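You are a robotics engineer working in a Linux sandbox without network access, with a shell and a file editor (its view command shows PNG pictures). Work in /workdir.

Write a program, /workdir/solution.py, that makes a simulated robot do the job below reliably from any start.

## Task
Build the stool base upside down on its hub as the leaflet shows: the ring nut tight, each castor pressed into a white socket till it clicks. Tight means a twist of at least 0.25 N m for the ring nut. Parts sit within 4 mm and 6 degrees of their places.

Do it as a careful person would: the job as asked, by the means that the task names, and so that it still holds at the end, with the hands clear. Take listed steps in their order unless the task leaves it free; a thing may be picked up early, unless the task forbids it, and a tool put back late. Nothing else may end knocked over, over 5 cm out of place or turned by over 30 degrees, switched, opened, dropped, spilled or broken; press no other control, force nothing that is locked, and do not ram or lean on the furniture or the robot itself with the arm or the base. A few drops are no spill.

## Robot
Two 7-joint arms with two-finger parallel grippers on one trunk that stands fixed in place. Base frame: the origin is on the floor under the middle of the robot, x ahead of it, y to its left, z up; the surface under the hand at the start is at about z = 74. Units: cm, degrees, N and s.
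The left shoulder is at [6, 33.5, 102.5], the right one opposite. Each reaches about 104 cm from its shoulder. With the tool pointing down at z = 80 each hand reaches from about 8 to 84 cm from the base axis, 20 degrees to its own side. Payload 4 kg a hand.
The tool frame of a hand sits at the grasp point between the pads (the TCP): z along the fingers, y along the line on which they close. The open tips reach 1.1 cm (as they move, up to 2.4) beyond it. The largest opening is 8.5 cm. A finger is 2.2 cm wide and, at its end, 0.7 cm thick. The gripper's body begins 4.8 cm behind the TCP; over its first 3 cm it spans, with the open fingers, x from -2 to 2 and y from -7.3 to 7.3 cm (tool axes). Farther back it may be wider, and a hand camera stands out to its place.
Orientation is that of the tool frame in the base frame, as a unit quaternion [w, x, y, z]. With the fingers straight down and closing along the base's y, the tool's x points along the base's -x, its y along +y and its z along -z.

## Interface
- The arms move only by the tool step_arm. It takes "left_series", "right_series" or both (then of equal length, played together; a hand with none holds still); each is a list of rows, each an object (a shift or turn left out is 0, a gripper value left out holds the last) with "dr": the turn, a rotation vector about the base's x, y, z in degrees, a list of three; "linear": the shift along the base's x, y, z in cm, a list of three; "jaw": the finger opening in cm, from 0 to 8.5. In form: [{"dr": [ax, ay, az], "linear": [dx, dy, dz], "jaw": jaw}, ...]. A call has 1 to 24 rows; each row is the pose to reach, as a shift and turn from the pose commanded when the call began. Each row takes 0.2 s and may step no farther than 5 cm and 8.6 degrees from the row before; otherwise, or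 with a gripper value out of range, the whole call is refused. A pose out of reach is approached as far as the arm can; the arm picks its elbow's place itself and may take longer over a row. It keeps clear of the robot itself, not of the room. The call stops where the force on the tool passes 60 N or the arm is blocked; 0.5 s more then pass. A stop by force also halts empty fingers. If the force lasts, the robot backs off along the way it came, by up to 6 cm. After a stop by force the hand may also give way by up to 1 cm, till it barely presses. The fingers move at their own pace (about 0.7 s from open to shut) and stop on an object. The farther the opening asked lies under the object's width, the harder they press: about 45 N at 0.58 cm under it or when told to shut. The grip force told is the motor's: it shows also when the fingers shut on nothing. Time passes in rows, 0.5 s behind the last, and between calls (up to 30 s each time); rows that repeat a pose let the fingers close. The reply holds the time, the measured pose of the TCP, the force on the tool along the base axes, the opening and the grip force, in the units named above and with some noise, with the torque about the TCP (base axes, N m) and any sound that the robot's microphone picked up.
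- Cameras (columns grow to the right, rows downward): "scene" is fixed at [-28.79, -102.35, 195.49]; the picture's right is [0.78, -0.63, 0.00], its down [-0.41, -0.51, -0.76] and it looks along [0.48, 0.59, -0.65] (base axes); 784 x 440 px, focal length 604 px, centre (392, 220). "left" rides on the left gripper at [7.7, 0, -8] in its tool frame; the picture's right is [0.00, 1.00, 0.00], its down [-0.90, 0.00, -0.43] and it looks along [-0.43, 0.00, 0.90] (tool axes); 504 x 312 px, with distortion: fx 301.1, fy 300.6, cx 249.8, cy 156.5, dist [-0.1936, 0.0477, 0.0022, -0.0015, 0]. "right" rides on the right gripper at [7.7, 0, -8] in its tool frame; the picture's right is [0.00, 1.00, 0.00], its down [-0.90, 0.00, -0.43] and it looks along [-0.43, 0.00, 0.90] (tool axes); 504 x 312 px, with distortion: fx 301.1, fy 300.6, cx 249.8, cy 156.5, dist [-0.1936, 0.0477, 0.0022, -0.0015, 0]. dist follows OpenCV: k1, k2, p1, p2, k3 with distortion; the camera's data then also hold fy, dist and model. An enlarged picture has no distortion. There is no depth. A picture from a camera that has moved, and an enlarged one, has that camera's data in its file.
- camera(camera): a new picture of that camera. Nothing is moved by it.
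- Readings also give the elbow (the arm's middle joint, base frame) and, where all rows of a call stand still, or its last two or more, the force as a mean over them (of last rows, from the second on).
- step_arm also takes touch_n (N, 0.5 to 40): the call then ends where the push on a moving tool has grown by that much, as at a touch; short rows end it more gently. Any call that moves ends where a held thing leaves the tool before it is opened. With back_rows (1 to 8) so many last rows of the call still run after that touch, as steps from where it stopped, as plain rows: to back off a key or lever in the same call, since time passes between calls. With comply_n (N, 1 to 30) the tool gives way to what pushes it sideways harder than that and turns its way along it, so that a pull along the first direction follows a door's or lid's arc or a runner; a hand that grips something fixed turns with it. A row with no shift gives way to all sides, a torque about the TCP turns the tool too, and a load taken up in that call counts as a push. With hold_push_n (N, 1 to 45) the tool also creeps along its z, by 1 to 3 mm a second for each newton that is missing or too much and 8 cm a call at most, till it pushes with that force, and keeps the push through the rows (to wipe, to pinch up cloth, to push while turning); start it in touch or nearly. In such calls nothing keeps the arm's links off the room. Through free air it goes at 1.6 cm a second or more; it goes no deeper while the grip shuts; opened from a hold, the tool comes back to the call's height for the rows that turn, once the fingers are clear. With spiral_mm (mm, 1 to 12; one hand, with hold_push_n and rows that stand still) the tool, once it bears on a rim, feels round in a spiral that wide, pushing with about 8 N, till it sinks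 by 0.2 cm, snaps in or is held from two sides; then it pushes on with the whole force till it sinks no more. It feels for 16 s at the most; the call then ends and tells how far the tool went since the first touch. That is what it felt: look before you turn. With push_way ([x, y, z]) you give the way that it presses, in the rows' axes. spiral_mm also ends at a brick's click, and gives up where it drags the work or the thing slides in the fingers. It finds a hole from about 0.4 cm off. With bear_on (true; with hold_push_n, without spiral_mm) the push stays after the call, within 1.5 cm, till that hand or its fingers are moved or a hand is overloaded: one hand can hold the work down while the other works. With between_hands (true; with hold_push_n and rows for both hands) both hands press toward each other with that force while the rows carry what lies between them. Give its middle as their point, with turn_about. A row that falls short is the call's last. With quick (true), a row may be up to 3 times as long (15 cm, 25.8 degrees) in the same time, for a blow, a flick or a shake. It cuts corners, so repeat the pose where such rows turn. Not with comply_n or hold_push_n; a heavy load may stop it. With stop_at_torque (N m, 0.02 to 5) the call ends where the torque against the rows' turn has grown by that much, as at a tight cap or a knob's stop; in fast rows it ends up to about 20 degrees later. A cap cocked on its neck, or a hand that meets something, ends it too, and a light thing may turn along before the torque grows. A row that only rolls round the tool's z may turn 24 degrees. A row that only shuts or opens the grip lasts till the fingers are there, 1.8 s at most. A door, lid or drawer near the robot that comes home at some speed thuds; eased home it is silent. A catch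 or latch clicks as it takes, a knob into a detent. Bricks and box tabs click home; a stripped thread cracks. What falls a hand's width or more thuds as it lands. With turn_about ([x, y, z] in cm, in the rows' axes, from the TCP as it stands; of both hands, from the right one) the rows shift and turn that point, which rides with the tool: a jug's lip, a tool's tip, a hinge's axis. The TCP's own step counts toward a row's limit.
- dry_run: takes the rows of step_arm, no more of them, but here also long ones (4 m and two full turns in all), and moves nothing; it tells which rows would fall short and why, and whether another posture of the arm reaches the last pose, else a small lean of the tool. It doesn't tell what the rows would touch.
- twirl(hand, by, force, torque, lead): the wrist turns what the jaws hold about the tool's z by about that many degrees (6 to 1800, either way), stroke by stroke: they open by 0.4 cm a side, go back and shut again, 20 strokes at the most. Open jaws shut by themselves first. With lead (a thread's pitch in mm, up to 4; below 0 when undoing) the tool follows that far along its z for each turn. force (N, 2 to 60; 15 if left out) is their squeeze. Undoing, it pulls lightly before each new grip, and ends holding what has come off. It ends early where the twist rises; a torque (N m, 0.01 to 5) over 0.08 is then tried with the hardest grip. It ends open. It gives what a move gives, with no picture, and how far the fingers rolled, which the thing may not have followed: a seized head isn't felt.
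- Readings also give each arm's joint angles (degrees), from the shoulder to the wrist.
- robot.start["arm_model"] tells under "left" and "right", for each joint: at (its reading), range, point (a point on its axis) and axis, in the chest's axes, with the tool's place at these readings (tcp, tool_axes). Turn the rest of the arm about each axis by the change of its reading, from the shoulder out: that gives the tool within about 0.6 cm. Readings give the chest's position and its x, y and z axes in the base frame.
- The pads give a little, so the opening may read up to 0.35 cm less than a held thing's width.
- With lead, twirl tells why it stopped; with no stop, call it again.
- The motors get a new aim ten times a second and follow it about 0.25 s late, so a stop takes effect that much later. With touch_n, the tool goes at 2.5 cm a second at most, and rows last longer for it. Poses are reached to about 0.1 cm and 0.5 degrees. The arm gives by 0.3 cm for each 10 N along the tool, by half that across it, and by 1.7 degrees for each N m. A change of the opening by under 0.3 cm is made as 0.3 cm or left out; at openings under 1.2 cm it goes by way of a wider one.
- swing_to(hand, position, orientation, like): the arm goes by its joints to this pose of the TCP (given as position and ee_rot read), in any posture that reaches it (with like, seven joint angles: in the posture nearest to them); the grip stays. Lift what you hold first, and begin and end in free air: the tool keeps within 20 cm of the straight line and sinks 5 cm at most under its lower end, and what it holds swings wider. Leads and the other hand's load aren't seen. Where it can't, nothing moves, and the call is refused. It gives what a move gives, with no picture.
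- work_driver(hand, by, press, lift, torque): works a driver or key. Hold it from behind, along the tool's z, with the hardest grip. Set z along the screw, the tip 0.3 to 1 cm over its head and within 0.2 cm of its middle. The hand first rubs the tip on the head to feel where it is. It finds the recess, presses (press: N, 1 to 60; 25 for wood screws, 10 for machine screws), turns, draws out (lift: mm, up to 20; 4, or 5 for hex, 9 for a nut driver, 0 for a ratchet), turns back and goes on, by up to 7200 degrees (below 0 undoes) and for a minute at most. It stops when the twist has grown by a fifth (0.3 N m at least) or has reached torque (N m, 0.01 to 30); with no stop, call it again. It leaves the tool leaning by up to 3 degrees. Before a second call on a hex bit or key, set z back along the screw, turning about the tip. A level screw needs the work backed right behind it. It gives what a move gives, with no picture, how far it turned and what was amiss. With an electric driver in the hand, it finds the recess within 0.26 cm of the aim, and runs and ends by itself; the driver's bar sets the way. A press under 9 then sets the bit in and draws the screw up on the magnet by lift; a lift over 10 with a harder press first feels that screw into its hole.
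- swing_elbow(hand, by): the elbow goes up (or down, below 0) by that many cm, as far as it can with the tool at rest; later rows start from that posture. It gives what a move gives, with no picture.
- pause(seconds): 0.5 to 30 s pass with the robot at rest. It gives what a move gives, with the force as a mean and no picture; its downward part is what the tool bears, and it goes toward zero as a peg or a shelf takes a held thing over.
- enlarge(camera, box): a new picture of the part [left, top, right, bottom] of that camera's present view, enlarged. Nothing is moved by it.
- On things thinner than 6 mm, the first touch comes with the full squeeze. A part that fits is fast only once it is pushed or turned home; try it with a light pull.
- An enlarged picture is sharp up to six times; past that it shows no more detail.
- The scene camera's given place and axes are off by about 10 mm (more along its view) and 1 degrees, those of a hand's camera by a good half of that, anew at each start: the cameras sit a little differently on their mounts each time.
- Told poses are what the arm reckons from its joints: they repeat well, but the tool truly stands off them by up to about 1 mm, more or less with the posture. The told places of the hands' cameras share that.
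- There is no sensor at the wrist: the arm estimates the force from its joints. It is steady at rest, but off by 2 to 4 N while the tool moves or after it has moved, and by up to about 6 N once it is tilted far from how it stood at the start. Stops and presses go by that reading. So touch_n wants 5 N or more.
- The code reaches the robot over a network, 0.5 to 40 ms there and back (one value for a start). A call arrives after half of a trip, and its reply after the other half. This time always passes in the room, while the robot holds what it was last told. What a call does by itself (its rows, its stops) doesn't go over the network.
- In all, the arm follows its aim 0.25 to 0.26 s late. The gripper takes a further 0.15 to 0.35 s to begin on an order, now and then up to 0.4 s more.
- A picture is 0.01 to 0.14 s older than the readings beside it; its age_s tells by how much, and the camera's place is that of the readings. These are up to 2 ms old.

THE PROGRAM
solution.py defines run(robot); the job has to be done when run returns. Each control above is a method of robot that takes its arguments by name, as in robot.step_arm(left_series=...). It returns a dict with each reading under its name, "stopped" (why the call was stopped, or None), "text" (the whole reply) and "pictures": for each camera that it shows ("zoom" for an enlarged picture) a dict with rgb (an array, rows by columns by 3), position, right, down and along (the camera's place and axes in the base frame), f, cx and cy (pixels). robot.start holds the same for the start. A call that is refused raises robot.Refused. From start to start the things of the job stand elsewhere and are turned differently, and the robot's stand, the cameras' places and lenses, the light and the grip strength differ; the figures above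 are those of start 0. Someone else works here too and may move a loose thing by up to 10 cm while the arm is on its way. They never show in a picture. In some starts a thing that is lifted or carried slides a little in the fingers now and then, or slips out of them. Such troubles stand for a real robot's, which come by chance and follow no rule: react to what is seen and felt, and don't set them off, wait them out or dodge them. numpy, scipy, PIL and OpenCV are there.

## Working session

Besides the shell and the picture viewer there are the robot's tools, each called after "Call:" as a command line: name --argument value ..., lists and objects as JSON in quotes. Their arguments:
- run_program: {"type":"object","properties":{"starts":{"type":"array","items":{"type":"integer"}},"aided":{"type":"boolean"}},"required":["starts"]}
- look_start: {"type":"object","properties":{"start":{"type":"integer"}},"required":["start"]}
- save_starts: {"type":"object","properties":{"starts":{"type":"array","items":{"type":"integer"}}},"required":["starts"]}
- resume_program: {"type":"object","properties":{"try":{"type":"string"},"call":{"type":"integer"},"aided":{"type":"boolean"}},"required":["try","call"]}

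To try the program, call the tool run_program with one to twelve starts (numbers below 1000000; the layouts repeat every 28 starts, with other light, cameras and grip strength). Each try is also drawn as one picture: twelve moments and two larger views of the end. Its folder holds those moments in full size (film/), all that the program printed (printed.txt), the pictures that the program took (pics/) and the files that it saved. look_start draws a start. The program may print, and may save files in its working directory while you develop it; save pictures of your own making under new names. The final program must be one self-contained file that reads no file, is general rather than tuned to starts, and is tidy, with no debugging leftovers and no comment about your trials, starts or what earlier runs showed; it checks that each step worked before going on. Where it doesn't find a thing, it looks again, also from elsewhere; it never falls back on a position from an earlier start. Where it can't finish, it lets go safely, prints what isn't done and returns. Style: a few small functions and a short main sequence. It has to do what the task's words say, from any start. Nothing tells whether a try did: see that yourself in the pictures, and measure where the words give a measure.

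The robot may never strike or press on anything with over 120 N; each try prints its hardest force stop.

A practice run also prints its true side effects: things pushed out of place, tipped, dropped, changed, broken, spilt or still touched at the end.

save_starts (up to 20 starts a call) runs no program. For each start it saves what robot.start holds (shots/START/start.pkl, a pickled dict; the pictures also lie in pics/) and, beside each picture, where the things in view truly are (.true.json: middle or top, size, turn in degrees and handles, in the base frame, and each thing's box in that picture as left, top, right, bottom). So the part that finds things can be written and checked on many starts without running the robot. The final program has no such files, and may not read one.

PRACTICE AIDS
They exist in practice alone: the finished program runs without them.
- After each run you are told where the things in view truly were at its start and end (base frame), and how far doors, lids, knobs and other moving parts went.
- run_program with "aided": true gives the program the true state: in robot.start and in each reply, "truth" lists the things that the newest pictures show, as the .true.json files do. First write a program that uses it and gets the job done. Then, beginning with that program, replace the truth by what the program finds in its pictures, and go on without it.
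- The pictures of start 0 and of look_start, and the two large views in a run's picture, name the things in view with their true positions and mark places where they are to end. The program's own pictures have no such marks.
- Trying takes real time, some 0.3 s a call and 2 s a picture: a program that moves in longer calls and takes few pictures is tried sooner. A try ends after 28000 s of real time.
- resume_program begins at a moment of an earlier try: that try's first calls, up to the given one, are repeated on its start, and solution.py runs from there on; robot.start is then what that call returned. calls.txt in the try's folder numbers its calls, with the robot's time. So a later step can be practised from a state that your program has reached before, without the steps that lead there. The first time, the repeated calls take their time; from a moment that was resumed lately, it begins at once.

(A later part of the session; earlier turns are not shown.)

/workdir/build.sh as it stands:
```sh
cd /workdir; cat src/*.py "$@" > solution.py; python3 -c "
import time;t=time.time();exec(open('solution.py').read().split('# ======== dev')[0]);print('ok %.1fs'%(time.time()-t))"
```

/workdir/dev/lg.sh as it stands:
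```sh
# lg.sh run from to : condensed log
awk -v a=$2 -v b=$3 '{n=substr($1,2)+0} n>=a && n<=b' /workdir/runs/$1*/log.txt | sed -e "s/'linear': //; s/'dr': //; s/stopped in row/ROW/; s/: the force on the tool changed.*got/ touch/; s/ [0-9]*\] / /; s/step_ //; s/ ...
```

```bash
cd /workdir/dev; cat vw.py; ls ../runs/030_start42 | tr '\n' ' ' | cut -c1-3500
```

```text
"""usage: vw.py run out n1 n2 ... : draws views with the fits made in them"""
from lib import *
SH={k.name:k.shape for k in KINDS};SH['hub']=HUB;SH['wheels']=WHEELS
def folder(r): return glob.glob('/workdir/runs/%s*'%r)[0] if not os.path.isdir(r) else r
def getview(r,n):
    d=pickle.load(open(folder(r)+'/view%04d.pkl'%n,'rb'));h=FH(d['hand']);h.pose,h.gap,h.mount=d['pose'],d['gap'],d['mount']
    v=View(h,[{**t,'rgb':cv2.imdecode(t['rgb'],1)} for t in d['tiles']]);v.n=n;return v
def getfits(r):
    f=open(folder(r)+'/fits.pkl','rb');out=[]
    while True:
        try: out.append(pickle.load(f))
        except Exception: return out
if __name__=='__main__':
    r=sys.argv[1];F=getfits(r);ims=[];labs=[]
    for a in sys.argv[3:]:
        n=int(a.rstrip('r'));v=getview(r,n);items=[]
        if not a.endswith('r'):
            last={}
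            for f in F:
                for m,cam in f['views']:
                    if m==n and f['name'] in SH and (f['name'] not in last or f['who']!='inspect' or f['sup']>last[f['name']][0]['sup']): last[f['name']]=(f,cam)
            for f,cam in last.values(): items.append((SH[f['name']],v.camera@inv(cam)@f['T'],(0,255,0) if f['name']!='hub' else (0,128,255)))
        im=draw(v,items);s=640/im.shape[1];ims.append(cv2.resize(im,None,fx=s,fy=s,interpolation=cv2.INTER_AREA));labs.append(a)
    grid(ims,2 if len(ims)<5 else 3,sys.argv[2],labs,1 if len(ims)<5 else .8)
calls.txt film film.png fits.pkl log.txt pics printed.txt solution.py state0099.pkl state0135.pkl state0137.pkl state0149.pkl state0186.pkl state0188.pkl state0200.pkl state0237.pkl state0239.pkl state0251.pkl state0290.pkl state0292.pkl state0304.pkl state0341.pkl state0343.pkl state0355.pkl state0394.pkl state0396.pkl state0408.pkl state0442.pkl state0444.pkl state0470.pkl state0508.pkl state0510.pkl state0519.pkl state0559.pkl state0594.pkl state0596.pkl state0605.pkl state0640.pkl state0642.pkl state0651.pkl state0685.pkl state0687.pkl state0696.pkl state0718.pkl state0899.pkl state0936.pkl state0938.pkl state0947.pkl state0983.pkl state0986.pkl state0988.pkl state1031.pkl state1034.pkl state1036.pkl state1064.pkl state1102.pkl state1105.pkl state1107.pkl state1135.pkl state1171.pkl state1174.pkl state1176.pkl state1204.pkl state1242.pkl state1245.pkl state1250.pkl view0007.pkl view0013.pkl view0019.pkl view0025.pkl view0032.pkl view0038.pkl view0044.pkl view0051.pkl view0057.pkl view0063.pkl view0069.pkl view0076.pkl view0082.pkl view0088.pkl view0094.pkl view0097.pkl view0099.pkl view0106.pkl view0108.pkl view0122.pkl view0127.pkl view0133.pkl view0135.pkl view0144.pkl view0149.pkl view0157.pkl view0159.pkl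 view0173.pkl view0178.pkl view0184.pkl view0186.pkl view0195.pkl view0200.pkl view0208.pkl view0210.pkl view0224.pkl view0229.pkl view0235.pkl view0237.pkl view0246.pkl view0251.pkl view0259.pkl view0261.pkl view0275.pkl view0280.pkl view0288.pkl view0290.pkl view0299.pkl view0304.pkl view0312.pkl view0314.pkl view0328.pkl view0333.pkl view0339.pkl view0341.pkl view0350.pkl view0355.pkl view0364.pkl view0366.pkl view0381.pkl view0386.pkl view0392.pkl view0394.pkl view0403.pkl view0408.pkl view0416.pkl view0418.pkl view0432.pkl view0434.pkl view0440.pkl view0442.pkl view0451.pkl view0453.pkl view0468.pkl view0470.pkl view0478.pkl view0480.pkl view0497.pkl view0499.pkl view0505.pkl view0507.pkl view0517.pkl view0519.pkl view0528.pkl view0530.pkl view0547.pkl view0553.pkl view0559.pkl view0566.pkl view0568.pkl view0583.pkl view0585.pkl view0591.pkl view0593.pkl view0603.pkl view0605.pkl view0613.pkl view0615.pkl view0630.pkl view0632.pkl view0638.pkl view0640.pkl view0649.pkl view0651.pkl view0659.pkl view0661.pkl view0675.pkl view0677.pkl view0683.pkl view0685.pkl view0694.pkl view0696.pkl view0704.pkl view0710.pkl view0716.pkl view0724.pkl view0730.pkl view0736.pkl view0742.pkl view0749.pkl view0757.pkl view0763.pkl view0769.pkl view0775.pkl view0782.pkl view0789.pkl view0797.pkl view0804.pkl view0810.pkl view0816.pkl view0822.pkl view0829.pkl view0835.pkl view0842.pkl view0848.pkl view0854.pkl view0860.pkl view0866.pkl view0872.pkl view0879.pkl view0881.pkl view0895.pkl view0897.pkl view0909.pkl view0911.pkl view0926.pkl view0928.pkl view0934.pkl view0936.pkl view0945.pkl view0947.pkl view0956.pkl view0958.pkl view0973.pkl view0975.pkl view0981.pkl view0983.pkl view0996.pkl view0998.pkl view1013.pkl view1018.pkl view1026.pkl view1031.pkl view1044.pkl view1046.pkl view1060.pkl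 view1062.pkl view1075.pkl view1077.pkl view1092.pkl view1094.pkl view1100.pkl view1102.pkl view1115.pkl view1117.pkl view1131.pkl view1133.pkl view1145.pkl view1147.pkl view1161.pkl view1163.pkl view1169.pkl view1171.pkl view1184.pkl view1186.pkl view1200.pkl view1202.pkl view1214.pkl view1216.pkl view1231.pkl view1233.pkl view1239.pkl view1241.pkl 
```

```bash
cd /workdir/dev; bash lg.sh 030_start43 300 400 220 | grep -v "aligned hub" | head -90; ls ../runs/030_start43 | grep view03 | tr '\n' ' '
```

```text
[306 401s track inspect leg [301, 306] sup 0.82 moved [ 0. 0.04 -0.04] [-0.2 0. -0.2]
[306 401s FETCH leg
[307 404s l 3 {[-0.39, 0.23, 7.36], [0.0, 0.0, 0.0]} -> [ 69.75 -16.07 92.96] g 8.53 F [2. 0. 0.8] q 
[308 407s l swing 0 -> [ 56.67 27.83 109.62] g 8.53 F [0.9 0. 0.8] q [-12 22 1 78 -31 79 -90] 
[309 411s r swing 0 -> [81.14 10.91 93.01] g 8.53 F [ 1.2 0.1 -0.2] q [ 29 63 2 33 -11 48 -138] 
[310 412s r 3 {[1.6, 0.79, -7.92], [-0.1, -0.15, 0.16]} -> [82.71 11.6 85.09] g 8.53 F [1. 0.8 0.1] q 
[320 415s track inspect leg [315] sup 0.89 moved [ 0.12 0.06 -0.05] [-0.2 -0.8 0.1]
[321 417s r 1 {'jaw': 5.0} -> [82.69 11.61 85.09] g 5.04 F [0.5 0.9 0. ] q 
[322 419s r 1 {[0.15, 0.16, -3.06], [-0.12, -0.66, -0.3]} -> [82.86 11.74 81.59] g 5.04 F [2.2 0.3 1.1] q 
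[323 420s r 1 {[-0.02, 0.03, 0.44], [0.05, 0.02, 0.35]} -> [82.83 11.86 82.45] g 5.04 F [-0.2 0.5 -1.5] q 
[324 421s r 1 {[0.01, -0.09, -0.42], [0.0, 0.02, -0.27]} -> [82.89 11.8 82.02] g 5.04 F [ 0.4 -0.3 1.2] q 
[325 423s r 7 {[-0.05, -0.03, -3.49], [0.05, 0.02, 0.35]} {'touch_n': 12} -> [82.84 11.73 78.57] g 5.04 F [-0.1 0.1 -0.3] q 
[326 425s r 1 {'jaw': 0.0} -> [82.86 11.69 78.59] g 3.56 F [ 0.9 -1.5 0. ] q 
[327 426s r 3 {[-0.02, 0.08, 1.94], [0.06, 0.04, -0.08]} -> [82.81 11.79 80.5 ] g 3.56 F [-0.3 0.4 -1.9] q 
[328 428s r 5 {[0.03, -0.02, 4.53], [0.06, -0.11, -0.21]} -> [82.83 11.71 85. ] g 3.56 F [ 1.5 0.4 -0.1] q 
[329 430s r 3 {[-1.31, -0.71, 8.0], [0.0, 0.0, 0.0]} -> [81.51 11.16 93.22] g 3.56 F [ 1.3 0.3 -1.6] q 
[330 434s r swing 0 -> [70.16 0.11 92.96] g 3.56 F [ 0.9 1.1 -0.2] q [ 12 48 -1 72 -54 49 -87] 
[331 435s r 2 {[-0.02, -0.07, -6.54], [-0.04, 0.04, 0.02]} -> [70.14 -0.06 86.41] g 3.56 F [0.9 0.3 0. ] q 
[341 437s track in_fingers leg [336, 341] sup 0.22 moved [-0.01 -0.01 -0.04] [ 0.1 0.2 -0.2]
[341 437s track in_fingers leg [336, 341] sup 0.12 moved [-0.07 -0.35 -0.97] [ 3.8 -0. -1.8]
[341 437s track in_fingers leg [336, 341] sup 0.14 moved [0.07 0.5 0.49] [-0.7 -0.1 0.6]
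[341 437s track in_fingers leg [336, 341] sup 0.23 moved [ 0.2 0.29 -0.43] [-10.2 3.7 -0.8]
[341 437s track in_fingers leg [336, 341] sup 0.28 moved [ 0.11 0.05 -0.06] [ 0.4 0.9 -1.9]
[341 437s track in_fingers leg [336, 341] sup 0.19 moved [ 0.01 -0.01 -0.52] [-2.9 0.5 -0.1]
[341 437s track in_fingers leg [336, 341] sup 0.14 moved [-0.13 -0.18 -0.08] [-3.9 1.2 0.3]
[341 437s track in_fingers leg [336, 341] sup 0.14 moved [-0.02 -0.37 0.76] [-4.4 2.3 -0.3]
[341 437s TROUBLE fit_leg: the leg can't be made out in the fingers
[344 446s r 14 {[0.0, 0.0, 6.5], [0.0, 0.0, 0.0]} {'touch_n': 20} -> [70.12 0. 93. ] g 3.56 F [ 0.7 0.7 -1.1] q 
[345 448s r swing 0 -> [58.49 9.92 92.99] g 3.56 F [0.2 0.7 0.2] q [ 26 45 0 70 -38 55 -96] 
[346 449s r 3 {[0.03, -0.02, -10.45], [-0.05, 0.16, 0.05]} -> [58.61 9.94 82.46] g 3.56 F [ 0.2 0.2 -0.3] q 
[356 451s track in_fingers leg [351, 356] sup 0.32 moved [ 0.22 0.06 -0.03] [ 0.1 1.3 -2.7]
[356 451s track in_fingers leg [351, 356] sup 0.11 moved [-0.01 0.08 0.04] [0.4 0. 0.1]
[356 451s track in_fingers leg [351, 356] sup 0.14 moved [-0.14 -0.72 0.31] [-0.1 -0. -0.4]
[356 451s track in_fingers leg [351, 356] sup 0.26 moved [ 0.18 0.27 -0.42] [-10.3 2. -2.2]
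[356 451s track in_fingers leg [351, 356] sup 0.34 moved [ 0.22 -0. -0.02] [-0.3 0.8 -2.8]
[356 451s track in_fingers leg [351, 356] sup 0.25 moved [ 0.01 -0.01 -0.01] [ 0.2 0.3 -0. ]
[356 451s track in_fingers leg [351, 356] sup 0.28 moved [ 0.01 -0.02 -0.8 ] [4.8 0.5 0.1]
[356 451s track in_fingers leg [351, 356] sup 0.26 moved [ 0.01 -0.09 -0.09] [-0.2 -0.1 -0.1]
[357 457s r 14 {[-0.08, -0.06, -4.07], [0.03, -0.08, -0.02]} {'touch_n': 10} -> [58.53 9.91 78.78] g 3.52 F [-0.7 0.5 4.8] q 
[358 458s r 1 {'jaw': 4.82} -> [58.53 9.9 78.78] g 4.8 F [-0.8 0.4 0.3] q 
[359 459s r 2 {[0.0, 0.0, 6.5], [0.0, 0.0, 0.0]} -> [58.47 9.77 84.98] g 4.8 F [ 0.3 1.4 -0.9] q 
[360 460s r 3 {[0.0, 0.0, 8.02], [0.0, 0.0, 0.0]} -> [58.47 9.86 92.95] g 4.8 F [ 1.7 0.3 -0.4] q 
[361 464s r swing 0 -> [ 56.69 -41.85 109.58] g 4.8 F [-0.1 0.4 0.5] q [-27 29 1 66 -30 90 -78] 
[362 465s r 1 {'jaw': 8.5} -> [ 56.72 -41.78 109.54] g 8.53 F [-0.4 1.1 0.8] q 
[363 469s l swing 0 -> [ 60.85 5.31 100.41] g 8.53 F [-0.2 1. -0.6] q [ 48 48 56 55 -40 88 -155] 
[369 484s l swing 0 -> [ 59.59 -4.46 100.45] g 8.53 F [-0.2 0.3 -0.3] q [ 37 52 0 33 4 93 114] 
[370 485s l 1 {[1.25, -0.94, -0.0], [0.02, 0.01, -0.05]} -> [ 60.8 -5.37 100.39] g 8.53 F [0.6 0.2 0.4] q 
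[376 487s l 1 {[-1.21, 0.91, 0.0], [0.0, 0.0, 0.0]} -> [ 59.61 -4.46 100.48] g 8.53 F [ 0.8 -0.5 0.2] q 
[377 495s l swing 0 -> [ 69.01 0.01 102.63] g 8.53 F [ 0.3 0. -0.5] q [ 32 46 1 44 11 72 -34] 
[382 496s spot plate 0s [(array([ 54.56, -32.82, 75.58]), 0)]
[382 496s spot ring nut 0s [(array([ 82.8 , -30.61, 75.89]), 0)]
[382 496s spot leg 0s [(array([58.52, 13.02, 77.1 ]), 10)]
[382 496s spot castor 0s [(array([ 78.38, -56.13, 76.1 ]), 103), (array([ 58.97, -43.17, 79.79]), 0), (array([ 57.46, -55.48, 76.09]), 96), (array([ 46.35, -23.18, 76.28]), 93), (array([ 56.6, -47. , 77.2]), 89)]
[382 496s spot socket 0s [(array([ 65.44, -44.55, 76.26]), 0), (array([ 52.69, -57.06, 75.44]), 0), (array([ 77.83, -42.99, 76.22]), 0), (array([ 56.12, -23.04, 76.24]), 0), (array([ 66.91, -38.43, 76.33]), 0)]
[382 496s FETCH leg
[383 501s l swing 0 -> [ 56.79 27.82 109.55] g 8.53 F [ 0.8 -0.4 1. ] q [-11 22 2 77 -32 79 -90] 
[384 505s r swing 0 -> [58.59 8.03 92.95] g 8.53 F [-0.2 1.1 -0.3] q [ 37 54 1 42 -4 82 -125] 
[385 506s r 3 {[-0.05, -0.05, -7.78], [0.15, -0.04, -0.09]} -> [58.55 7.99 85.25] g 8.53 F [0.3 0.9 0.8] q 
[395 508s track inspect leg [390] sup 0.88 moved [-0.77 0.13 -0.18] [-0.4 -1.9 -1.6]
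[396 510s r 1 {'jaw': 4.3} -> [58.54 7.96 85.25] g 4.36 F [0.9 0.8 0.2] q 
[397 511s r 1 {[-0.97, 0.16, -3.22], [-0.37, -1.89, -1.51]} -> [57.53 8.11 82.07] g 4.36 F [ 0.7 1.3 -0.5] q 
[398 514s r 8 {[0.04, 0.01, -3.54], [-0.14, -0.08, 0.18]} {'touch_n': 12} -> [57.53 8.1 78.39] g 4.36 F [ 0.5 -0.5 0. ] q 
[399 515s r 1 {'jaw': 0.0} -> [57.53 8.1 78.43] g 2.96 F [-0.5 0.4 0.1] q 
[400 516s r 3 {[0.04, 0.02, 2.1], [0.03, -0.07, -0.3]} -> [57.61 8.14 80.53] g 2.96 F [ 0.5 1.7 -1. ] q 
view0301.pkl view0306.pkl view0315.pkl view0320.pkl view0336.pkl view0341.pkl view0351.pkl view0356.pkl view0368.pkl view0375.pkl view0382.pkl view0390.pkl view0395.pkl 
```

```bash
cd /workdir; bash build.sh; cp solution.py v/final_a.py; md5sum solution.py; grep -n "open(\|truth\|pickle\|import os\|dev\b\|debug\|TODO" solution.py; grep -n "print(" solution.py; grep -n "#" solution.py | cut -c1-170
```

```text
ok 4.5s
a804f2bcb471982e1062529b519e310d  solution.py
1681:            print(f"{step.__name__}: {trouble}")
1695:        print("The stool base is built.")
1698:        print(f"Gave up, as {trouble}. Not fitted: {', '.join(left)}.")
22:# ---------------------------------------------------------------- poses
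73:# ---------------------------------------------------------------- solids
76:                   for k, z in enumerate(np.linspace(-0.995, 0.995, 160))])      # directions spread evenly all round
214:# ---------------------------------------------------------------- the kit, its jig and the gripper
216:BOARD, TABLE = -4.1, -5.0       # heights in the hub's frame, which sits in the middle of its slotted face
217:TENON, BOSS = 3.04, np.array([16.0, 0, 2.43])   # radius of a seated leg's tip; the mouth of its bore, in its frame
218:SURFACE = 74.0                  # about how high the table is
219:PLAY = 1.3                      # how much wider than a part the fingers open
220:NUT_LOOSE, NUT_HOME = 2.73, 2.0                 # heights of the ring nut's middle: on the thread's start, and on the plate
221:WHEEL = np.array([1.29, 0, 2.7])                # a castor's axle, from the underside of its stem's collar
334:ELBOW_ROOM = Shape(box((-10, 15), (-13, 13), (-45, 7)))     # what one hand leaves free round the other
337:# ---------------------------------------------------------------- arm kinematics
341:DOWN = np.diag([-1.0, 1, -1, 1])        # fingers down, camera on the robot's side
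379:# ---------------------------------------------------------------- the kinds of parts
389:Grip = namedtuple("Grip", "pose held width opening cost firm")    # the tool in the part's frame, before and after it shuts
436:        self.seats, self.base = seats, base         # its poses in the frame of the hub, or of a part of another kind
438:        self.least = least                          # the share of its outline that has to be seen for a find
488:# ---------------------------------------------------------------- pictures
490:MARGIN = 32         # pixels of padding round the tables of a view
580:# ---------------------------------------------------------------- finding things
926:# ---------------------------------------------------------------- hands
933:CLUTTER = SURFACE + 8.5         # how high things may reach whose place isn't known
940:        self.post = tool_pose((38, 48 * self.side, 112), 0, 10)     # where it waits and watches
941:        self.mount, self.drift = pose(), pose()                     # the camera's error, and what is left of that at the post
1087:# ---------------------------------------------------------------- the bench and what lies on it
1103:APART = pose(-10 * Z)           # where a hand stands off a part that is passed on
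1105:HINDRANCE, TIGHT = 25, 0.08     # the cost of moving a part out of the way; the least room for the fingers
1113:        self.ghosts = []        # parts that weren't what or where they seemed
1114:        self.setbacks = 0       # how often the present step has failed; with each the choice of grips varies more
1160:    # ------------------------------------------------------------ looking
1275:    # ------------------------------------------------------------ planning
1389:    # ------------------------------------------------------------ handling
1547:# ---------------------------------------------------------------- the job
1550:TWIST = 0.5     # N m, for the ring nut
1656:    seats = raised(seat @ YAWS, 1)          # the fingers let it drop the last bit
```

Call:
run_program --starts '[20,21,22,23,24,25,26,27,47,59]' --aided false

```text
start 20: the program ran to its end; ended at 1797 s after 1210 calls; force stops 0; side effects: none; picture: runs/031_start20/film.png
truly, at the start (base frame, cm): stool leg middle [50.2, 44.8, 77.8], turned 90.0 degrees; white socket middle [64.0, -19.4, 76.1], turned 87.0 degrees; stool leg middle [56.3, 44.8, 77.8], turned 90.0 degrees; white socket middle [78.6, -25.2, 76.1], turned -135.0 degrees; stool leg middle [62.4, 44.8, 77.8], turned 90.0 degrees; white socket middle [77.6, -18.6, 76.1], turned 118.0 degrees; stool leg middle [68.5, 44.8, 77.8], turned 90.0 degrees; white socket middle [62.0, -35.9, 75.2], turned -153.0 degrees; stool leg middle [82.0, 40.8, 76.8], turned 0.0 degrees; white socket middle [66.9, -3.6, 76.1], turned 7.0 degrees; clamp plate middle [54.5, -12.8, 75.4], turned -90.0 degrees; stool castor middle [45.4, -22.8, 76.0], turned -84.0 degrees; stool castor middle [53.9, -37.5,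 76.0], turned 172.0 degrees; stool castor middle [79.9, -36.1, 76.1], turned -77.0 degrees; stool castor middle [68.2, -24.5, 76.9], turned 91.0 degrees; stool castor middle [52.6, -27.4, 77.5], turned -110.0 degrees
truly, at the end (base frame, cm): stool leg middle [58.1, 19.1, 78.4], turned 143.0 degrees; white socket middle [73.7, 30.0, 80.5], turned 92.0 degrees; stool leg middle [71.3, 23.2, 78.4], turned 71.0 degrees; white socket middle [73.0, -6.1, 80.5], turned -159.0 degrees; stool leg middle [57.9, 5.3, 78.4], turned -145.0 degrees; white socket middle [52.4, 23.5, 80.5], turned 150.0 degrees; stool leg middle [70.9, 0.8, 78.4], turned -73.0 degrees; white socket middle [52.0, 1.2, 80.5], turned 66.0 degrees; stool leg middle [79.3, 11.9, 78.4], turned 0.0 degrees; clamp plate middle [67.5, 12.0, 79.4], turned 56.0 degrees; stool castor middle [73.1, -7.3, 83.1], turned -87.0 degrees; stool castor middle [73.1, 28.9, 83.1], turned -122.0 degrees; stool castor middle [52.3, 22.3, 83.1], turned -97.0 degrees; stool castor middle [85.4, 11.2, 83.1], turned -151.0 degrees; stool castor middle [53.0, 1.8, 83.1], turned 34.0 degrees; ring nut middle [67.5, 12.0, 80.9], turned 21.0 degrees
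fit_castor: the right hand was stopped: stopped in row 5 (right hand): the held thing left the tool; the commanded pose is now the measured one
The stool base is built.

start 21: the program ran to its end; ended at 1903 s after 1273 calls; force stops 0; side effects: none; picture: runs/031_start21/film.png
truly, at the start (base frame, cm): stool leg middle [50.2, 44.8, 77.8], turned 90.0 degrees; white socket middle [73.1, -19.7, 76.1], turned 133.0 degrees; stool leg middle [56.3, 44.8, 77.8], turned 90.0 degrees; white socket middle [79.3, -23.1, 76.1], turned 145.0 degrees; stool leg middle [62.4, 44.8, 77.8], turned 90.0 degrees; white socket middle [83.6, -17.4, 76.1], turned -128.0 degrees; stool leg middle [68.5, 44.8, 77.8], turned 90.0 degrees; white socket middle [48.6, -37.3, 75.2], turned 39.0 degrees; stool leg middle [80.2, 41.1, 76.8], turned 105.0 degrees; white socket middle [68.5, -38.0, 75.2], turned -173.0 degrees; clamp plate middle [50.6, -12.9, 75.4], turned 119.0 degrees; stool castor middle [76.8, -36.6, 76.0], turned -34.0 degrees; stool castor middle [58.7, -35.0, 76.0], turned -28.0 degrees; stool castor middle [63.5, -7.0, 76.9], turned -175.0 degrees; stool castor middle [62.0, -22.5, 76.9], turned 95.0 degrees; stool castor middle [65.1, 0.7, 77.0], turned 21.0 degrees
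truly, at the end (base frame, cm): stool leg middle [71.4, 23.2, 78.4], turned 71.0 degrees; white socket middle [52.0, 1.2, 80.5], turned 161.0 degrees; stool leg middle [58.2, 19.2, 78.4], turned 143.0 degrees; white socket middle [73.8, 30.0, 80.5], turned -178.0 degrees; stool leg middle [57.8, 5.4, 78.4], turned -145.0 degrees; white socket middle [86.5, 11.8, 80.5], turned -144.0 degrees; stool leg middle [79.3, 11.8, 78.4], turned -1.0 degrees; stool leg middle [70.9, 0.8, 78.4], turned -72.0 degrees; clamp plate middle [67.5, 12.0, 79.4], turned 171.0 degrees; stool castor middle [52.9, 22.4, 83.1], turned -66.0 degrees; stool castor middle [51.3, 2.2, 83.1], turned 125.0 degrees; stool castor middle [85.6, 10.9, 83.1], turned -134.0 degrees; stool castor middle [73.1, -7.2, 83.1], turned -88.0 degrees; stool castor middle [72.7, 29.4, 83.1], turned -152.0 degrees; ring nut middle [67.5, 12.1, 80.9], turned -10.0 degrees
fit_leg: no leg could be picked up
lay_plate: the right hand was stopped: stopped in row 3 (right hand): the held thing left the tool; the commanded pose is now the measured one
fit_socket: the socket wasn't caught
The stool base is built.

start 22: the program ran to its end; ended at 1308 s after 986 calls; force stops 0; side effects: none; picture: runs/031_start22/film.png
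truly, at the start (base frame, cm): stool leg middle [50.2, 44.8, 77.8], turned 90.0 degrees; white socket middle [73.5, -24.6, 76.1], turned -16.0 degrees; stool leg middle [56.3, 44.8, 77.8], turned 90.0 degrees; white socket middle [80.5, -17.2, 76.1], turned -34.0 degrees; stool leg middle [62.4, 44.8, 77.8], turned 90.0 degrees; white socket middle [69.4, -23.3, 76.1], turned -178.0 degrees; stool leg middle [71.3, 41.0, 76.8], turned 109.0 degrees; white socket middle [59.0, -1.8, 76.1], turned -50.0 degrees; stool leg middle [83.1, 44.7, 76.8], turned -64.0 degrees; white socket middle [64.5, -38.6, 75.2], turned -57.0 degrees; clamp plate middle [54.5, -12.8, 75.4], turned -90.0 degrees; stool castor middle [66.8, -44.6, 75.3], turned 42.0 degrees; stool castor middle [49.0, -34.2, 76.5], turned -72.0 degrees; stool castor middle [81.8, -29.6, 76.9], turned -63.0 degrees; stool castor middle [66.6, -18.5, 76.9], turned 162.0 degrees; stool castor middle [68.8, -39.6, 75.8], turned 105.0 degrees
truly, at the end (base frame, cm): stool leg middle [58.1, 19.2, 78.4], turned 143.0 degrees; white socket middle [52.3, 23.6, 80.5], turned -20.0 degrees; stool leg middle [57.9, 5.3, 78.4], turned -144.0 degrees; white socket middle [73.8, 30.1, 80.5], turned 31.0 degrees; stool leg middle [70.9, 0.9, 78.4], turned -73.0 degrees; white socket middle [73.1, -6.0, 80.5], turned -159.0 degrees; stool leg middle [71.4, 23.2, 78.4], turned 71.0 degrees; white socket middle [86.5, 11.7, 80.5], turned -31.0 degrees; stool leg middle [79.3, 11.8, 78.4], turned -1.0 degrees; white socket middle [52.1, 1.2, 80.5], turned 143.0 degrees; clamp plate middle [67.6, 12.1, 79.4], turned 153.0 degrees; stool castor middle [74.7, 30.8, 83.1], turned 41.0 degrees; stool castor middle [52.7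, 0.2, 83.1], turned -53.0 degrees; stool castor middle [51.6, 22.6, 83.1], turned -127.0 degrees; stool castor middle [73.1, -7.2, 83.1], turned -89.0 degrees; stool castor middle [87.6, 12.3, 83.1], turned 27.0 degrees
The stool base is built.

start 23: the program ran to its end; ended at 5423 s after 3062 calls; force stops 0; side effects: none; picture: runs/031_start23/film.png
truly, at the start (base frame, cm): stool leg middle [50.2, 44.8, 77.8], turned 90.0 degrees; white socket middle [64.0, -16.0, 76.1], turned -104.0 degrees; stool leg middle [56.3, 44.8, 77.8], turned 90.0 degrees; white socket middle [76.9, -22.2, 76.1], turned 66.0 degrees; stool leg middle [62.4, 44.8, 77.8], turned 90.0 degrees; white socket middle [82.1, -24.5, 76.1], turned -151.0 degrees; stool leg middle [72.4, 44.7, 77.8], turned 123.0 degrees; white socket middle [47.1, -39.4, 75.2], turned 138.0 degrees; stool leg middle [81.9, 23.3, 76.8], turned 89.0 degrees; white socket middle [64.5, -38.5, 75.2], turned 55.0 degrees; clamp plate middle [55.2, -10.2, 75.4], turned -90.0 degrees; stool castor middle [48.6, -38.9, 76.0], turned 17.0 degrees; stool castor middle [55.1, -17.7, 77.0], turned -131.0 degrees; stool castor middle [80.8, -38.1, 76.0], turned 105.0 degrees; stool castor middle [64.5, -23.9, 76.9], turned 84.0 degrees; stool castor middle [66.5, -0.7, 76.9], turned 21.0 degrees
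truly, at the end (base frame, cm): stool leg middle [58.0, 18.9, 78.4], turned 143.0 degrees; white socket middle [86.5, 11.9, 80.5], turned -41.0 degrees; stool leg middle [71.1, 23.2, 78.4], turned 71.0 degrees; white socket middle [73.2, -6.0, 80.5], turned 130.0 degrees; stool leg middle [57.9, 5.0, 78.4], turned -145.0 degrees; white socket middle [73.5, 30.0, 80.5], turned -78.0 degrees; stool leg middle [71.1, 0.8, 78.4], turned -73.0 degrees; white socket middle [47.1, -39.4, 75.2], turned 138.0 degrees; stool leg middle [79.3, 11.9, 78.4], turned -1.0 degrees; white socket middle [52.2, 23.2, 80.5], turned 81.0 degrees; clamp plate middle [67.5, 11.9, 79.4], turned -71.0 degrees; stool castor middle [48.6, -38.9, 76.0], turned 17.0 degrees; stool castor middle [64.7, -1.3, 77.0], turned -179.0 degrees; stool castor middle [80.8, -38.1, 76.0], turned 105.0 degrees; stool castor middle [64.5, -23.9, 76.9], turned 84.0 degrees; stool castor middle [53.8, 12.1, 76.9], turned -173.0 degrees
fit_leg: the left arm's swing was stopped: stopped (left hand): the held thing left the tool; the commanded pose is now the measured one
fit_socket: a socket is missing
fit_socket: a socket is missing
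fit_socket: a socket is missing
fit_socket: a socket is missing
fit_socket: the socket wasn't caught
fit_socket: a socket is missing
fit_socket: a socket is missing
fit_socket: a socket is missing
fit_socket: a socket is missing
fit_socket: a socket is missing
Gave up, as fit_socket failed time and again. Not fitted: 1 x socket, 5 x castor.

start 24: the program ran to its end; ended at 1393 s after 1001 calls; force stops 0; side effects: none; picture: runs/031_start24/film.png
truly, at the start (base frame, cm): stool leg middle [49.0, 43.2, 77.8], turned 84.0 degrees; white socket middle [83.1, -19.9, 76.1], turned -11.0 degrees; stool leg middle [56.3, 44.8, 77.8], turned 90.0 degrees; white socket middle [67.3, -21.9, 76.1], turned 91.0 degrees; stool leg middle [62.4, 44.8, 77.8], turned 90.0 degrees; white socket middle [73.2, -22.1, 76.1], turned -90.0 degrees; stool leg middle [74.8, 34.2, 76.8], turned 2.0 degrees; white socket middle [75.2, -37.6, 75.2], turned 61.0 degrees; stool leg middle [80.5, 43.2, 76.8], turned 27.0 degrees; white socket middle [76.1, -32.2, 76.1], turned 111.0 degrees; clamp plate middle [51.2, -12.1, 75.4], turned -90.0 degrees; stool castor middle [45.7, -21.9, 76.5], turned 97.0 degrees; stool castor middle [59.9, 1.3, 76.9], turned -79.0 degrees; stool castor middle [65.8, -26.6, 76.9], turned 134.0 degrees; stool castor middle [66.9, -15.0, 76.9], turned 120.0 degrees; stool castor middle [50.5, -35.1, 76.1], turned -9.0 degrees
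truly, at the end (base frame, cm): stool leg middle [58.1, 19.1, 78.4], turned 143.0 degrees; white socket middle [73.8, 30.0, 80.5], turned -1.0 degrees; stool leg middle [57.9, 5.3, 78.4], turned -145.0 degrees; white socket middle [52.0, 1.3, 80.5], turned -29.0 degrees; stool leg middle [71.0, 0.7, 78.4], turned -73.0 degrees; white socket middle [86.6, 11.8, 80.5], turned -1.0 degrees; stool leg middle [71.4, 23.2, 78.4], turned 71.0 degrees; stool leg middle [79.4, 11.9, 78.4], turned -1.0 degrees; clamp plate middle [67.6, 12.1, 79.4], turned -156.0 degrees; stool castor middle [52.8, 22.3, 83.1], turned -66.0 degrees; stool castor middle [85.4, 11.5, 83.1], turned -164.0 degrees; stool castor middle [72.9, -7.3, 83.1], turned -102.0 degrees; stool castor middle [73.4, 28.9, 83.1], turned -109.0 degrees; stool castor middle [51.3, 0.3, 83.1], turned -128.0 degrees; ring nut middle [67.6, 12.0, 80.9], turned 111.0 degrees
The stool base is built.

start 25: the program ran to its end; ended at 1624 s after 1141 calls; force stops 0; side effects: none; picture: runs/031_start25/film.png
truly, at the start (base frame, cm): stool leg middle [50.2, 44.8, 77.8], turned 90.0 degrees; white socket middle [78.4, -13.3, 76.1], turned -118.0 degrees; stool leg middle [56.3, 44.8, 77.8], turned 90.0 degrees; white socket middle [62.1, -10.9, 76.1], turned 87.0 degrees; stool leg middle [62.4, 44.8, 77.8], turned 90.0 degrees; white socket middle [81.2, -18.2, 76.1], turned 84.0 degrees; stool leg middle [71.6, 42.6, 77.8], turned 75.0 degrees; white socket middle [68.6, -35.1, 74.9], turned 175.0 degrees; stool leg middle [84.3, 37.8, 76.8], turned 48.0 degrees; white socket middle [52.2, -36.6, 75.2], turned 157.0 degrees; clamp plate middle [54.5, -12.8, 75.4], turned -90.0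 degrees; stool castor middle [75.5, -33.8, 76.7], turned -90.0 degrees; stool castor middle [58.9, -4.0, 76.9], turned 121.0 degrees; stool castor middle [60.1, -35.4, 76.0], turned 180.0 degrees; stool castor middle [58.8, -23.2, 78.4], turned 0.0 degrees; stool castor middle [64.9, -26.0, 76.9], turned -27.0 degrees
truly, at the end (base frame, cm): stool leg middle [58.0, 19.0, 78.4], turned 143.0 degrees; stool leg middle [58.0, 5.1, 78.4], turned -144.0 degrees; white socket middle [86.6, 12.0, 80.5], turned 171.0 degrees; stool leg middle [71.3, 0.8, 78.4], turned -72.0 degrees; white socket middle [52.2, 23.3, 80.5], turned 153.0 degrees; stool leg middle [71.2, 23.3, 78.4], turned 71.0 degrees; white socket middle [52.2, 1.0, 80.5], turned 51.0 degrees; stool leg middle [79.3, 12.1, 78.4], turned 0.0 degrees; white socket middle [73.5, -6.0, 80.5], turned -51.0 degrees; clamp plate middle [67.6, 12.1, 79.4], turned 166.0 degrees; stool castor middle [72.4, 29.8, 83.1], turned -168.0 degrees; stool castor middle [52.7, 22.2, 83.1], turned -66.0 degrees; stool castor middle [51.4, 1.9, 83.1], turned 128.0 degrees; stool castor middle [87.6, 12.6, 83.1], turned 30.0 degrees; stool castor middle [72.6, -5.2, 83.1], turned 138.0 degrees; ring nut middle [67.5, 12.1, 80.9], turned 113.0 degrees
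fit_socket: the socket wasn't caught
The stool base is built.

start 26: the program ran to its end; ended at 3708 s after 1858 calls; force stops 0; side effects: none; picture: runs/031_start26/film.png
truly, at the start (base frame, cm): stool leg middle [50.2, 34.8, 77.8], turned 90.0 degrees; white socket middle [66.9, -32.7, 76.1], turned -86.0 degrees; stool leg middle [56.3, 34.8, 77.8], turned 90.0 degrees; white socket middle [84.4, -25.7, 76.1], turned 93.0 degrees; stool leg middle [62.4, 34.8, 77.8], turned 90.0 degrees; white socket middle [72.9, -25.9, 76.1], turned 111.0 degrees; stool leg middle [68.5, 34.8, 77.8], turned 90.0 degrees; white socket middle [61.7, -17.0, 76.1], turned -26.0 degrees; stool leg middle [80.3, 37.3, 76.4], turned 101.0 degrees; white socket middle [73.7, -46.7, 75.2], turned 160.0 degrees; clamp plate middle [51.3, -23.6, 75.4], turned 84.0 degrees; stool castor middle [48.9, -14.6, 76.9], turned 74.0 degrees; stool castor middle [56.5, -12.1, 76.9], turned -134.0 degrees; stool castor middle [59.2, -51.2, 77.2], turned -35.0 degrees; stool castor middle [58.8, -33.2, 78.4], turned 0.0 degrees; stool castor middle [63.4, -11.9, 76.9], turned 23.0 degrees
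truly, at the end (base frame, cm): stool leg middle [58.0, -5.0, 78.4], turned -144.0 degrees; white socket middle [66.9, -32.7, 76.1], turned -86.0 degrees; stool leg middle [71.2, 13.3, 78.4], turned 72.0 degrees; white socket middle [84.4, -25.7, 76.1], turned 93.0 degrees; stool leg middle [79.3, 2.0, 78.4], turned 0.0 degrees; white socket middle [72.9, -25.9, 76.1], turned 111.0 degrees; stool leg middle [58.0, 8.9, 78.4], turned 144.0 degrees; white socket middle [61.7, -17.0, 76.1], turned -26.0 degrees; stool leg middle [80.3, 37.3, 76.4], turned 101.0 degrees; white socket middle [73.7, -46.7, 75.2], turned 160.0 degrees; clamp plate middle [51.3, -23.6, 75.4], turned 84.0 degrees; stool castor middle [56.1, -14.6, 76.9], turned -115.0 degrees; stool castor middle [53.8, 2.1, 76.9], turned -177.0 degrees; stool castor middle [59.2, -51.2, 77.2], turned -35.0 degrees; stool castor middle [58.8, -33.2, 78.4], turned 0.0 degrees; stool castor middle [63.4, -11.9, 76.9], turned 23.0 degrees
fit_leg: no leg could be picked up
fit_leg: no leg could be picked up
fit_leg: no leg could be picked up
fit_leg: no leg could be picked up
fit_leg: no leg could be picked up
fit_leg: no leg could be picked up
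fit_leg: no leg could be picked up
fit_leg: a leg is missing
fit_leg: a leg is missing
fit_leg: a leg is missing
Gave up, as fit_leg failed time and again. Not fitted: 1 x leg, 1 x plate, 1 x ring nut, 5 x socket, 5 x castor.

start 27: the program ran to its end; ended at 1616 s after 1137 calls; force stops 0; side effects: none; picture: runs/031_start27/film.png
truly, at the start (base frame, cm): stool leg middle [50.2, 39.8, 77.8], turned 90.0 degrees; white socket middle [69.1, -29.7, 76.1], turned 60.0 degrees; stool leg middle [56.3, 39.8, 77.8], turned 90.0 degrees; white socket middle [80.2, -29.3, 76.1], turned -38.0 degrees; stool leg middle [62.4, 39.8, 77.8], turned 90.0 degrees; white socket middle [74.1, -25.8, 76.1], turned -46.0 degrees; stool leg middle [68.5, 39.8, 77.8], turned 90.0 degrees; white socket middle [62.6, -42.9, 75.2], turned -84.0 degrees; stool leg middle [81.9, -5.7, 76.8], turned -115.0 degrees; white socket middle [66.9, -42.0, 75.2], turned 11.0 degrees; clamp plate middle [51.4, -21.5, 75.4], turned -77.0 degrees; stool castor middle [49.9, -40.5, 77.3], turned 136.0 degrees; stool castor middle [65.0, -4.4, 76.9], turned -77.0 degrees; stool castor middle [48.5, -51.6, 75.3], turned 146.0 degrees; stool castor middle [63.3, -20.2, 77.0], turned 85.0 degrees; stool castor middle [72.2, -42.1, 76.0], turned 93.0 degrees
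truly, at the end (base frame, cm): stool leg middle [58.2, 14.1, 78.4], turned 143.0 degrees; white socket middle [86.5, 7.0, 80.5], turned 152.0 degrees; stool leg middle [71.3, 18.2, 78.4], turned 71.0 degrees; white socket middle [73.7, 25.0, 80.5], turned -14.0 degrees; stool leg middle [71.0, -4.1, 78.4], turned -73.0 degrees; white socket middle [52.0, -3.8, 80.5], turned 45.0 degrees; stool leg middle [57.9, 0.3, 78.4], turned -146.0 degrees; white socket middle [73.1, -11.0, 80.5], turned -134.0 degrees; stool leg middle [79.3, 7.0, 78.4], turned 0.0 degrees; clamp plate middle [67.5, 7.1, 79.4], turned 149.0 degrees; stool castor middle [53.1, -3.4, 83.1], turned 20.0 degrees; stool castor middle [72.4, -10.0, 83.1], turned 124.0 degrees; stool castor middle [51.5, 17.7, 83.1], turned -140.0 degrees; stool castor middle [73.5, 26.2, 83.1], turned 101.0 degrees; stool castor middle [85.4, 6.7, 83.1], turned -165.0 degrees; ring nut middle [67.5, 7.0, 80.9], turned 23.0 degrees
fit_leg: the leg can't be made out in the fingers
fit_castor: the right hand fell short
The stool base is built.

start 47: the program ran to its end; ended at 1530 s after 1111 calls; force stops 0; side effects: none; picture: runs/031_start47/film.png
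truly, at the start (base frame, cm): stool leg middle [50.2, 44.8, 77.8], turned 90.0 degrees; white socket middle [81.3, -11.9, 76.1], turned 53.0 degrees; stool leg middle [56.3, 44.8, 77.8], turned 90.0 degrees; white socket middle [69.3, -21.7, 76.1], turned -130.0 degrees; stool leg middle [62.4, 44.8, 77.8], turned 90.0 degrees; white socket middle [63.8, -23.5, 76.1], turned 137.0 degrees; stool leg middle [68.5, 44.8, 77.8], turned 90.0 degrees; white socket middle [72.4, -38.0, 75.2], turned -154.0 degrees; stool leg middle [82.1, 35.9, 76.8], turned 118.0 degrees; white socket middle [81.5, -36.9, 75.2], turned -90.0 degrees; clamp plate middle [51.8, -13.7, 75.4], turned -102.0 degrees; stool castor middle [58.2, -0.6, 76.9], turned 17.0 degrees; stool castor middle [45.8, -31.8, 76.4], turned -149.0 degrees; stool castor middle [55.5, -39.3, 76.0], turned 29.0 degrees; stool castor middle [58.8, -23.2, 78.4], turned 0.0 degrees; stool castor middle [70.4, -28.7, 76.9], turned -117.0 degrees
truly, at the end (base frame, cm): stool leg middle [71.1, 23.3, 78.4], turned 72.0 degrees; stool leg middle [58.0, 19.1, 78.4], turned 143.0 degrees; white socket middle [86.5, 12.2, 80.5], turned -36.0 degrees; stool leg middle [58.0, 5.1, 78.4], turned -144.0 degrees; white socket middle [52.2, 23.4, 80.5], turned 58.0 degrees; stool leg middle [71.2, 0.9, 78.4], turned -72.0 degrees; white socket middle [73.4, -6.0, 80.5], turned -43.0 degrees; stool leg middle [79.3, 12.2, 78.4], turned 0.0 degrees; white socket middle [52.2, 0.9, 80.5], turned 59.0 degrees; clamp plate middle [67.5, 12.1, 79.4], turned -117.0 degrees; stool castor middle [85.6, 11.3, 83.1], turned -136.0 degrees; stool castor middle [52.9, 0.0, 83.1], turned -51.0 degrees; stool castor middle [51.0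, 23.5, 83.1], turned 173.0 degrees; stool castor middle [74.0, 31.2, 83.1], turned 57.0 degrees; stool castor middle [74.0, -4.9, 83.1], turned 62.0 degrees; ring nut middle [67.5, 12.1, 80.9], turned 173.0 degrees
fit_castor: the right arm's swing was stopped: stopped (right hand): the held thing left the tool; the commanded pose is now the measured one
fit_castor: the right hand was stopped: stopped in row 4 (right hand): the held thing left the tool; the commanded pose is now the measured one
The stool base is built.

start 59: the program ran to its end; ended at 1602 s after 1121 calls; force stops 0; side effects: none; picture: runs/031_start59/film.png
truly, at the start (base frame, cm): stool leg middle [50.2, 34.8, 77.8], turned 90.0 degrees; white socket middle [67.7, -22.4, 76.1], turned -1.0 degrees; stool leg middle [56.3, 34.8, 77.8], turned 90.0 degrees; white socket middle [73.2, -22.2, 76.1], turned 102.0 degrees; stool leg middle [62.4, 34.8, 77.8], turned 90.0 degrees; white socket middle [68.7, -27.1, 76.1], turned -97.0 degrees; stool leg middle [81.0, 14.3, 76.8], turned -135.0 degrees; white socket middle [79.5, -41.6, 76.1], turned -6.0 degrees; stool leg middle [73.8, 35.4, 77.8], turned 76.0 degrees; white socket middle [63.6, -15.9, 76.1], turned -63.0 degrees; clamp plate middle [54.5, -22.8, 75.4], turned -90.0 degrees; stool castor middle [61.4, -9.5, 76.9], turned -12.0 degrees; stool castor middle [56.3, -32.0, 77.8], turned -63.0 degrees; stool castor middle [67.2, -46.5, 76.0], turned -171.0 degrees; stool castor middle [81.2, -33.2, 76.9], turned 58.0 degrees; stool castor middle [64.8, -35.5, 76.9], turned -29.0 degrees
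truly, at the end (base frame, cm): stool leg middle [58.1, 9.0, 78.4], turned 143.0 degrees; white socket middle [73.8, 20.0, 80.5], turned 134.0 degrees; stool leg middle [57.8, -4.8, 78.4], turned -145.0 degrees; white socket middle [52.3, 13.4, 80.5], turned -95.0 degrees; stool leg middle [71.4, 13.2, 78.4], turned 71.0 degrees; white socket middle [73.1, -16.0, 80.5], turned -1.0 degrees; stool leg middle [79.3, 1.9, 78.4], turned -1.0 degrees; white socket middle [51.9, -8.8, 80.5], turned 137.0 degrees; stool leg middle [71.0, -9.1, 78.4], turned -73.0 degrees; white socket middle [86.6, 1.8, 80.5], turned -5.0 degrees; clamp plate middle [67.6, 2.1, 79.4], turned -19.0 degrees; stool castor middle [53.0, 12.4, 83.1], turned -53.0 degrees; stool castor middle [74.2, -16.6, 83.1], turned -28.0 degrees; stool castor middle [85.3, 1.9, 83.1], turned 176.0 degrees; stool castor middle [51.3, -7.9, 83.1], turned 124.0 degrees; stool castor middle [73.4, 18.9, 83.1], turned -107.0 degrees
fit_leg: the left hand was stopped: stopped in row 5 (left hand): the held thing left the tool; the commanded pose is now the measured one
fit_castor: the right arm's swing was stopped: stopped (right hand): the held thing left the tool; the commanded pose is now the measured one
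The stool base is built.
```

Call:
look_start --start 23

```text
time_s: 0.0
left_position: [49.9, 21.53, 104.79]
left_ee_rot: [0.0, -0.001, 1.0, 0.0]
left_force: [0.0, 0.0, 0.0]
left_moment: [0.0, 0.0, 0.0]
left_finger_gap: 8.53
left_gripper_force: 0.1
left_joint angles: [-13.9, 26.3, -44.9, 80.1, 18.4, 81.0, 149.1]
left_elbow: [23.49, 38.09, 140.4]
right_position: [41.44, -20.03, 108.75]
right_ee_rot: [0.0, 0.0, 1.0, 0.0]
right_force: [0.0, 0.0, 0.0]
right_moment: [0.0, 0.0, 0.0]
right_finger_gap: 8.53
right_gripper_force: 0.0
right_joint angles: [-27.8, 19.0, -65.6, 87.5, 17.4, 84.6, 141.7]
right_elbow: [17.2, -39.87, 142.41]
chest position: [0.01, 0.01, 102.48]
chest axes: [[1.0, 0.0, 0.0], [0.0, 1.0, 0.0], [0.0, 0.0, 1.0]]
pictures: runs/032_start23/pics/000_scene.png, runs/032_start23/pics/000_right.png, runs/032_start23/pics/000_left.png
```

Call:
look_start --start 26

```text
time_s: 0.0
left_position: [42.71, 16.9, 106.13]
left_ee_rot: [0.001, -0.001, 1.0, -0.001]
left_force: [0.0, 0.0, 0.0]
left_moment: [0.0, 0.0, 0.0]
left_finger_gap: 8.53
left_gripper_force: 0.0
left_joint angles: [-1.8, 15.6, -33.3, 88.2, 8.6, 78.7, 147.6]
left_elbow: [16.9, 34.0, 143.1]
right_position: [50.39, -20.36, 100.66]
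right_ee_rot: [0.0, 0.0, 1.0, 0.0]
right_force: [0.0, 0.0, 0.0]
right_moment: [0.0, 0.0, 0.0]
right_finger_gap: 8.53
right_gripper_force: 0.2
right_joint angles: [-14.5, 30.6, -49.2, 84.0, 23.4, 76.0, 143.7]
right_elbow: [26.1, -38.99, 139.0]
chest position: [-0.01, 0.0, 102.5]
chest axes: [[1.0, 0.0, 0.0], [0.0, 1.0, 0.0], [0.0, 0.0, 1.0]]
pictures: runs/033_start26/pics/000_scene.png, runs/033_start26/pics/000_right.png, runs/033_start26/pics/000_left.png
```

Call:
save_starts --starts '[20,21,22,23,24,25,26,27]'

```text
shots/20: start.pkl, pics/000_scene.true.json, pics/000_right.true.json, pics/000_left.true.json
shots/21: start.pkl, pics/000_scene.true.json, pics/000_right.true.json, pics/000_left.true.json
shots/22: start.pkl, pics/000_scene.true.json, pics/000_right.true.json, pics/000_left.true.json
shots/23: start.pkl, pics/000_scene.true.json, pics/000_right.true.json, pics/000_left.true.json
shots/24: start.pkl, pics/000_scene.true.json, pics/000_right.true.json, pics/000_left.true.json
shots/25: start.pkl, pics/000_scene.true.json, pics/000_right.true.json, pics/000_left.true.json
shots/26: start.pkl, pics/000_scene.true.json, pics/000_right.true.json, pics/000_left.true.json
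shots/27: start.pkl, pics/000_scene.true.json, pics/000_right.true.json, pics/000_left.true.json
```

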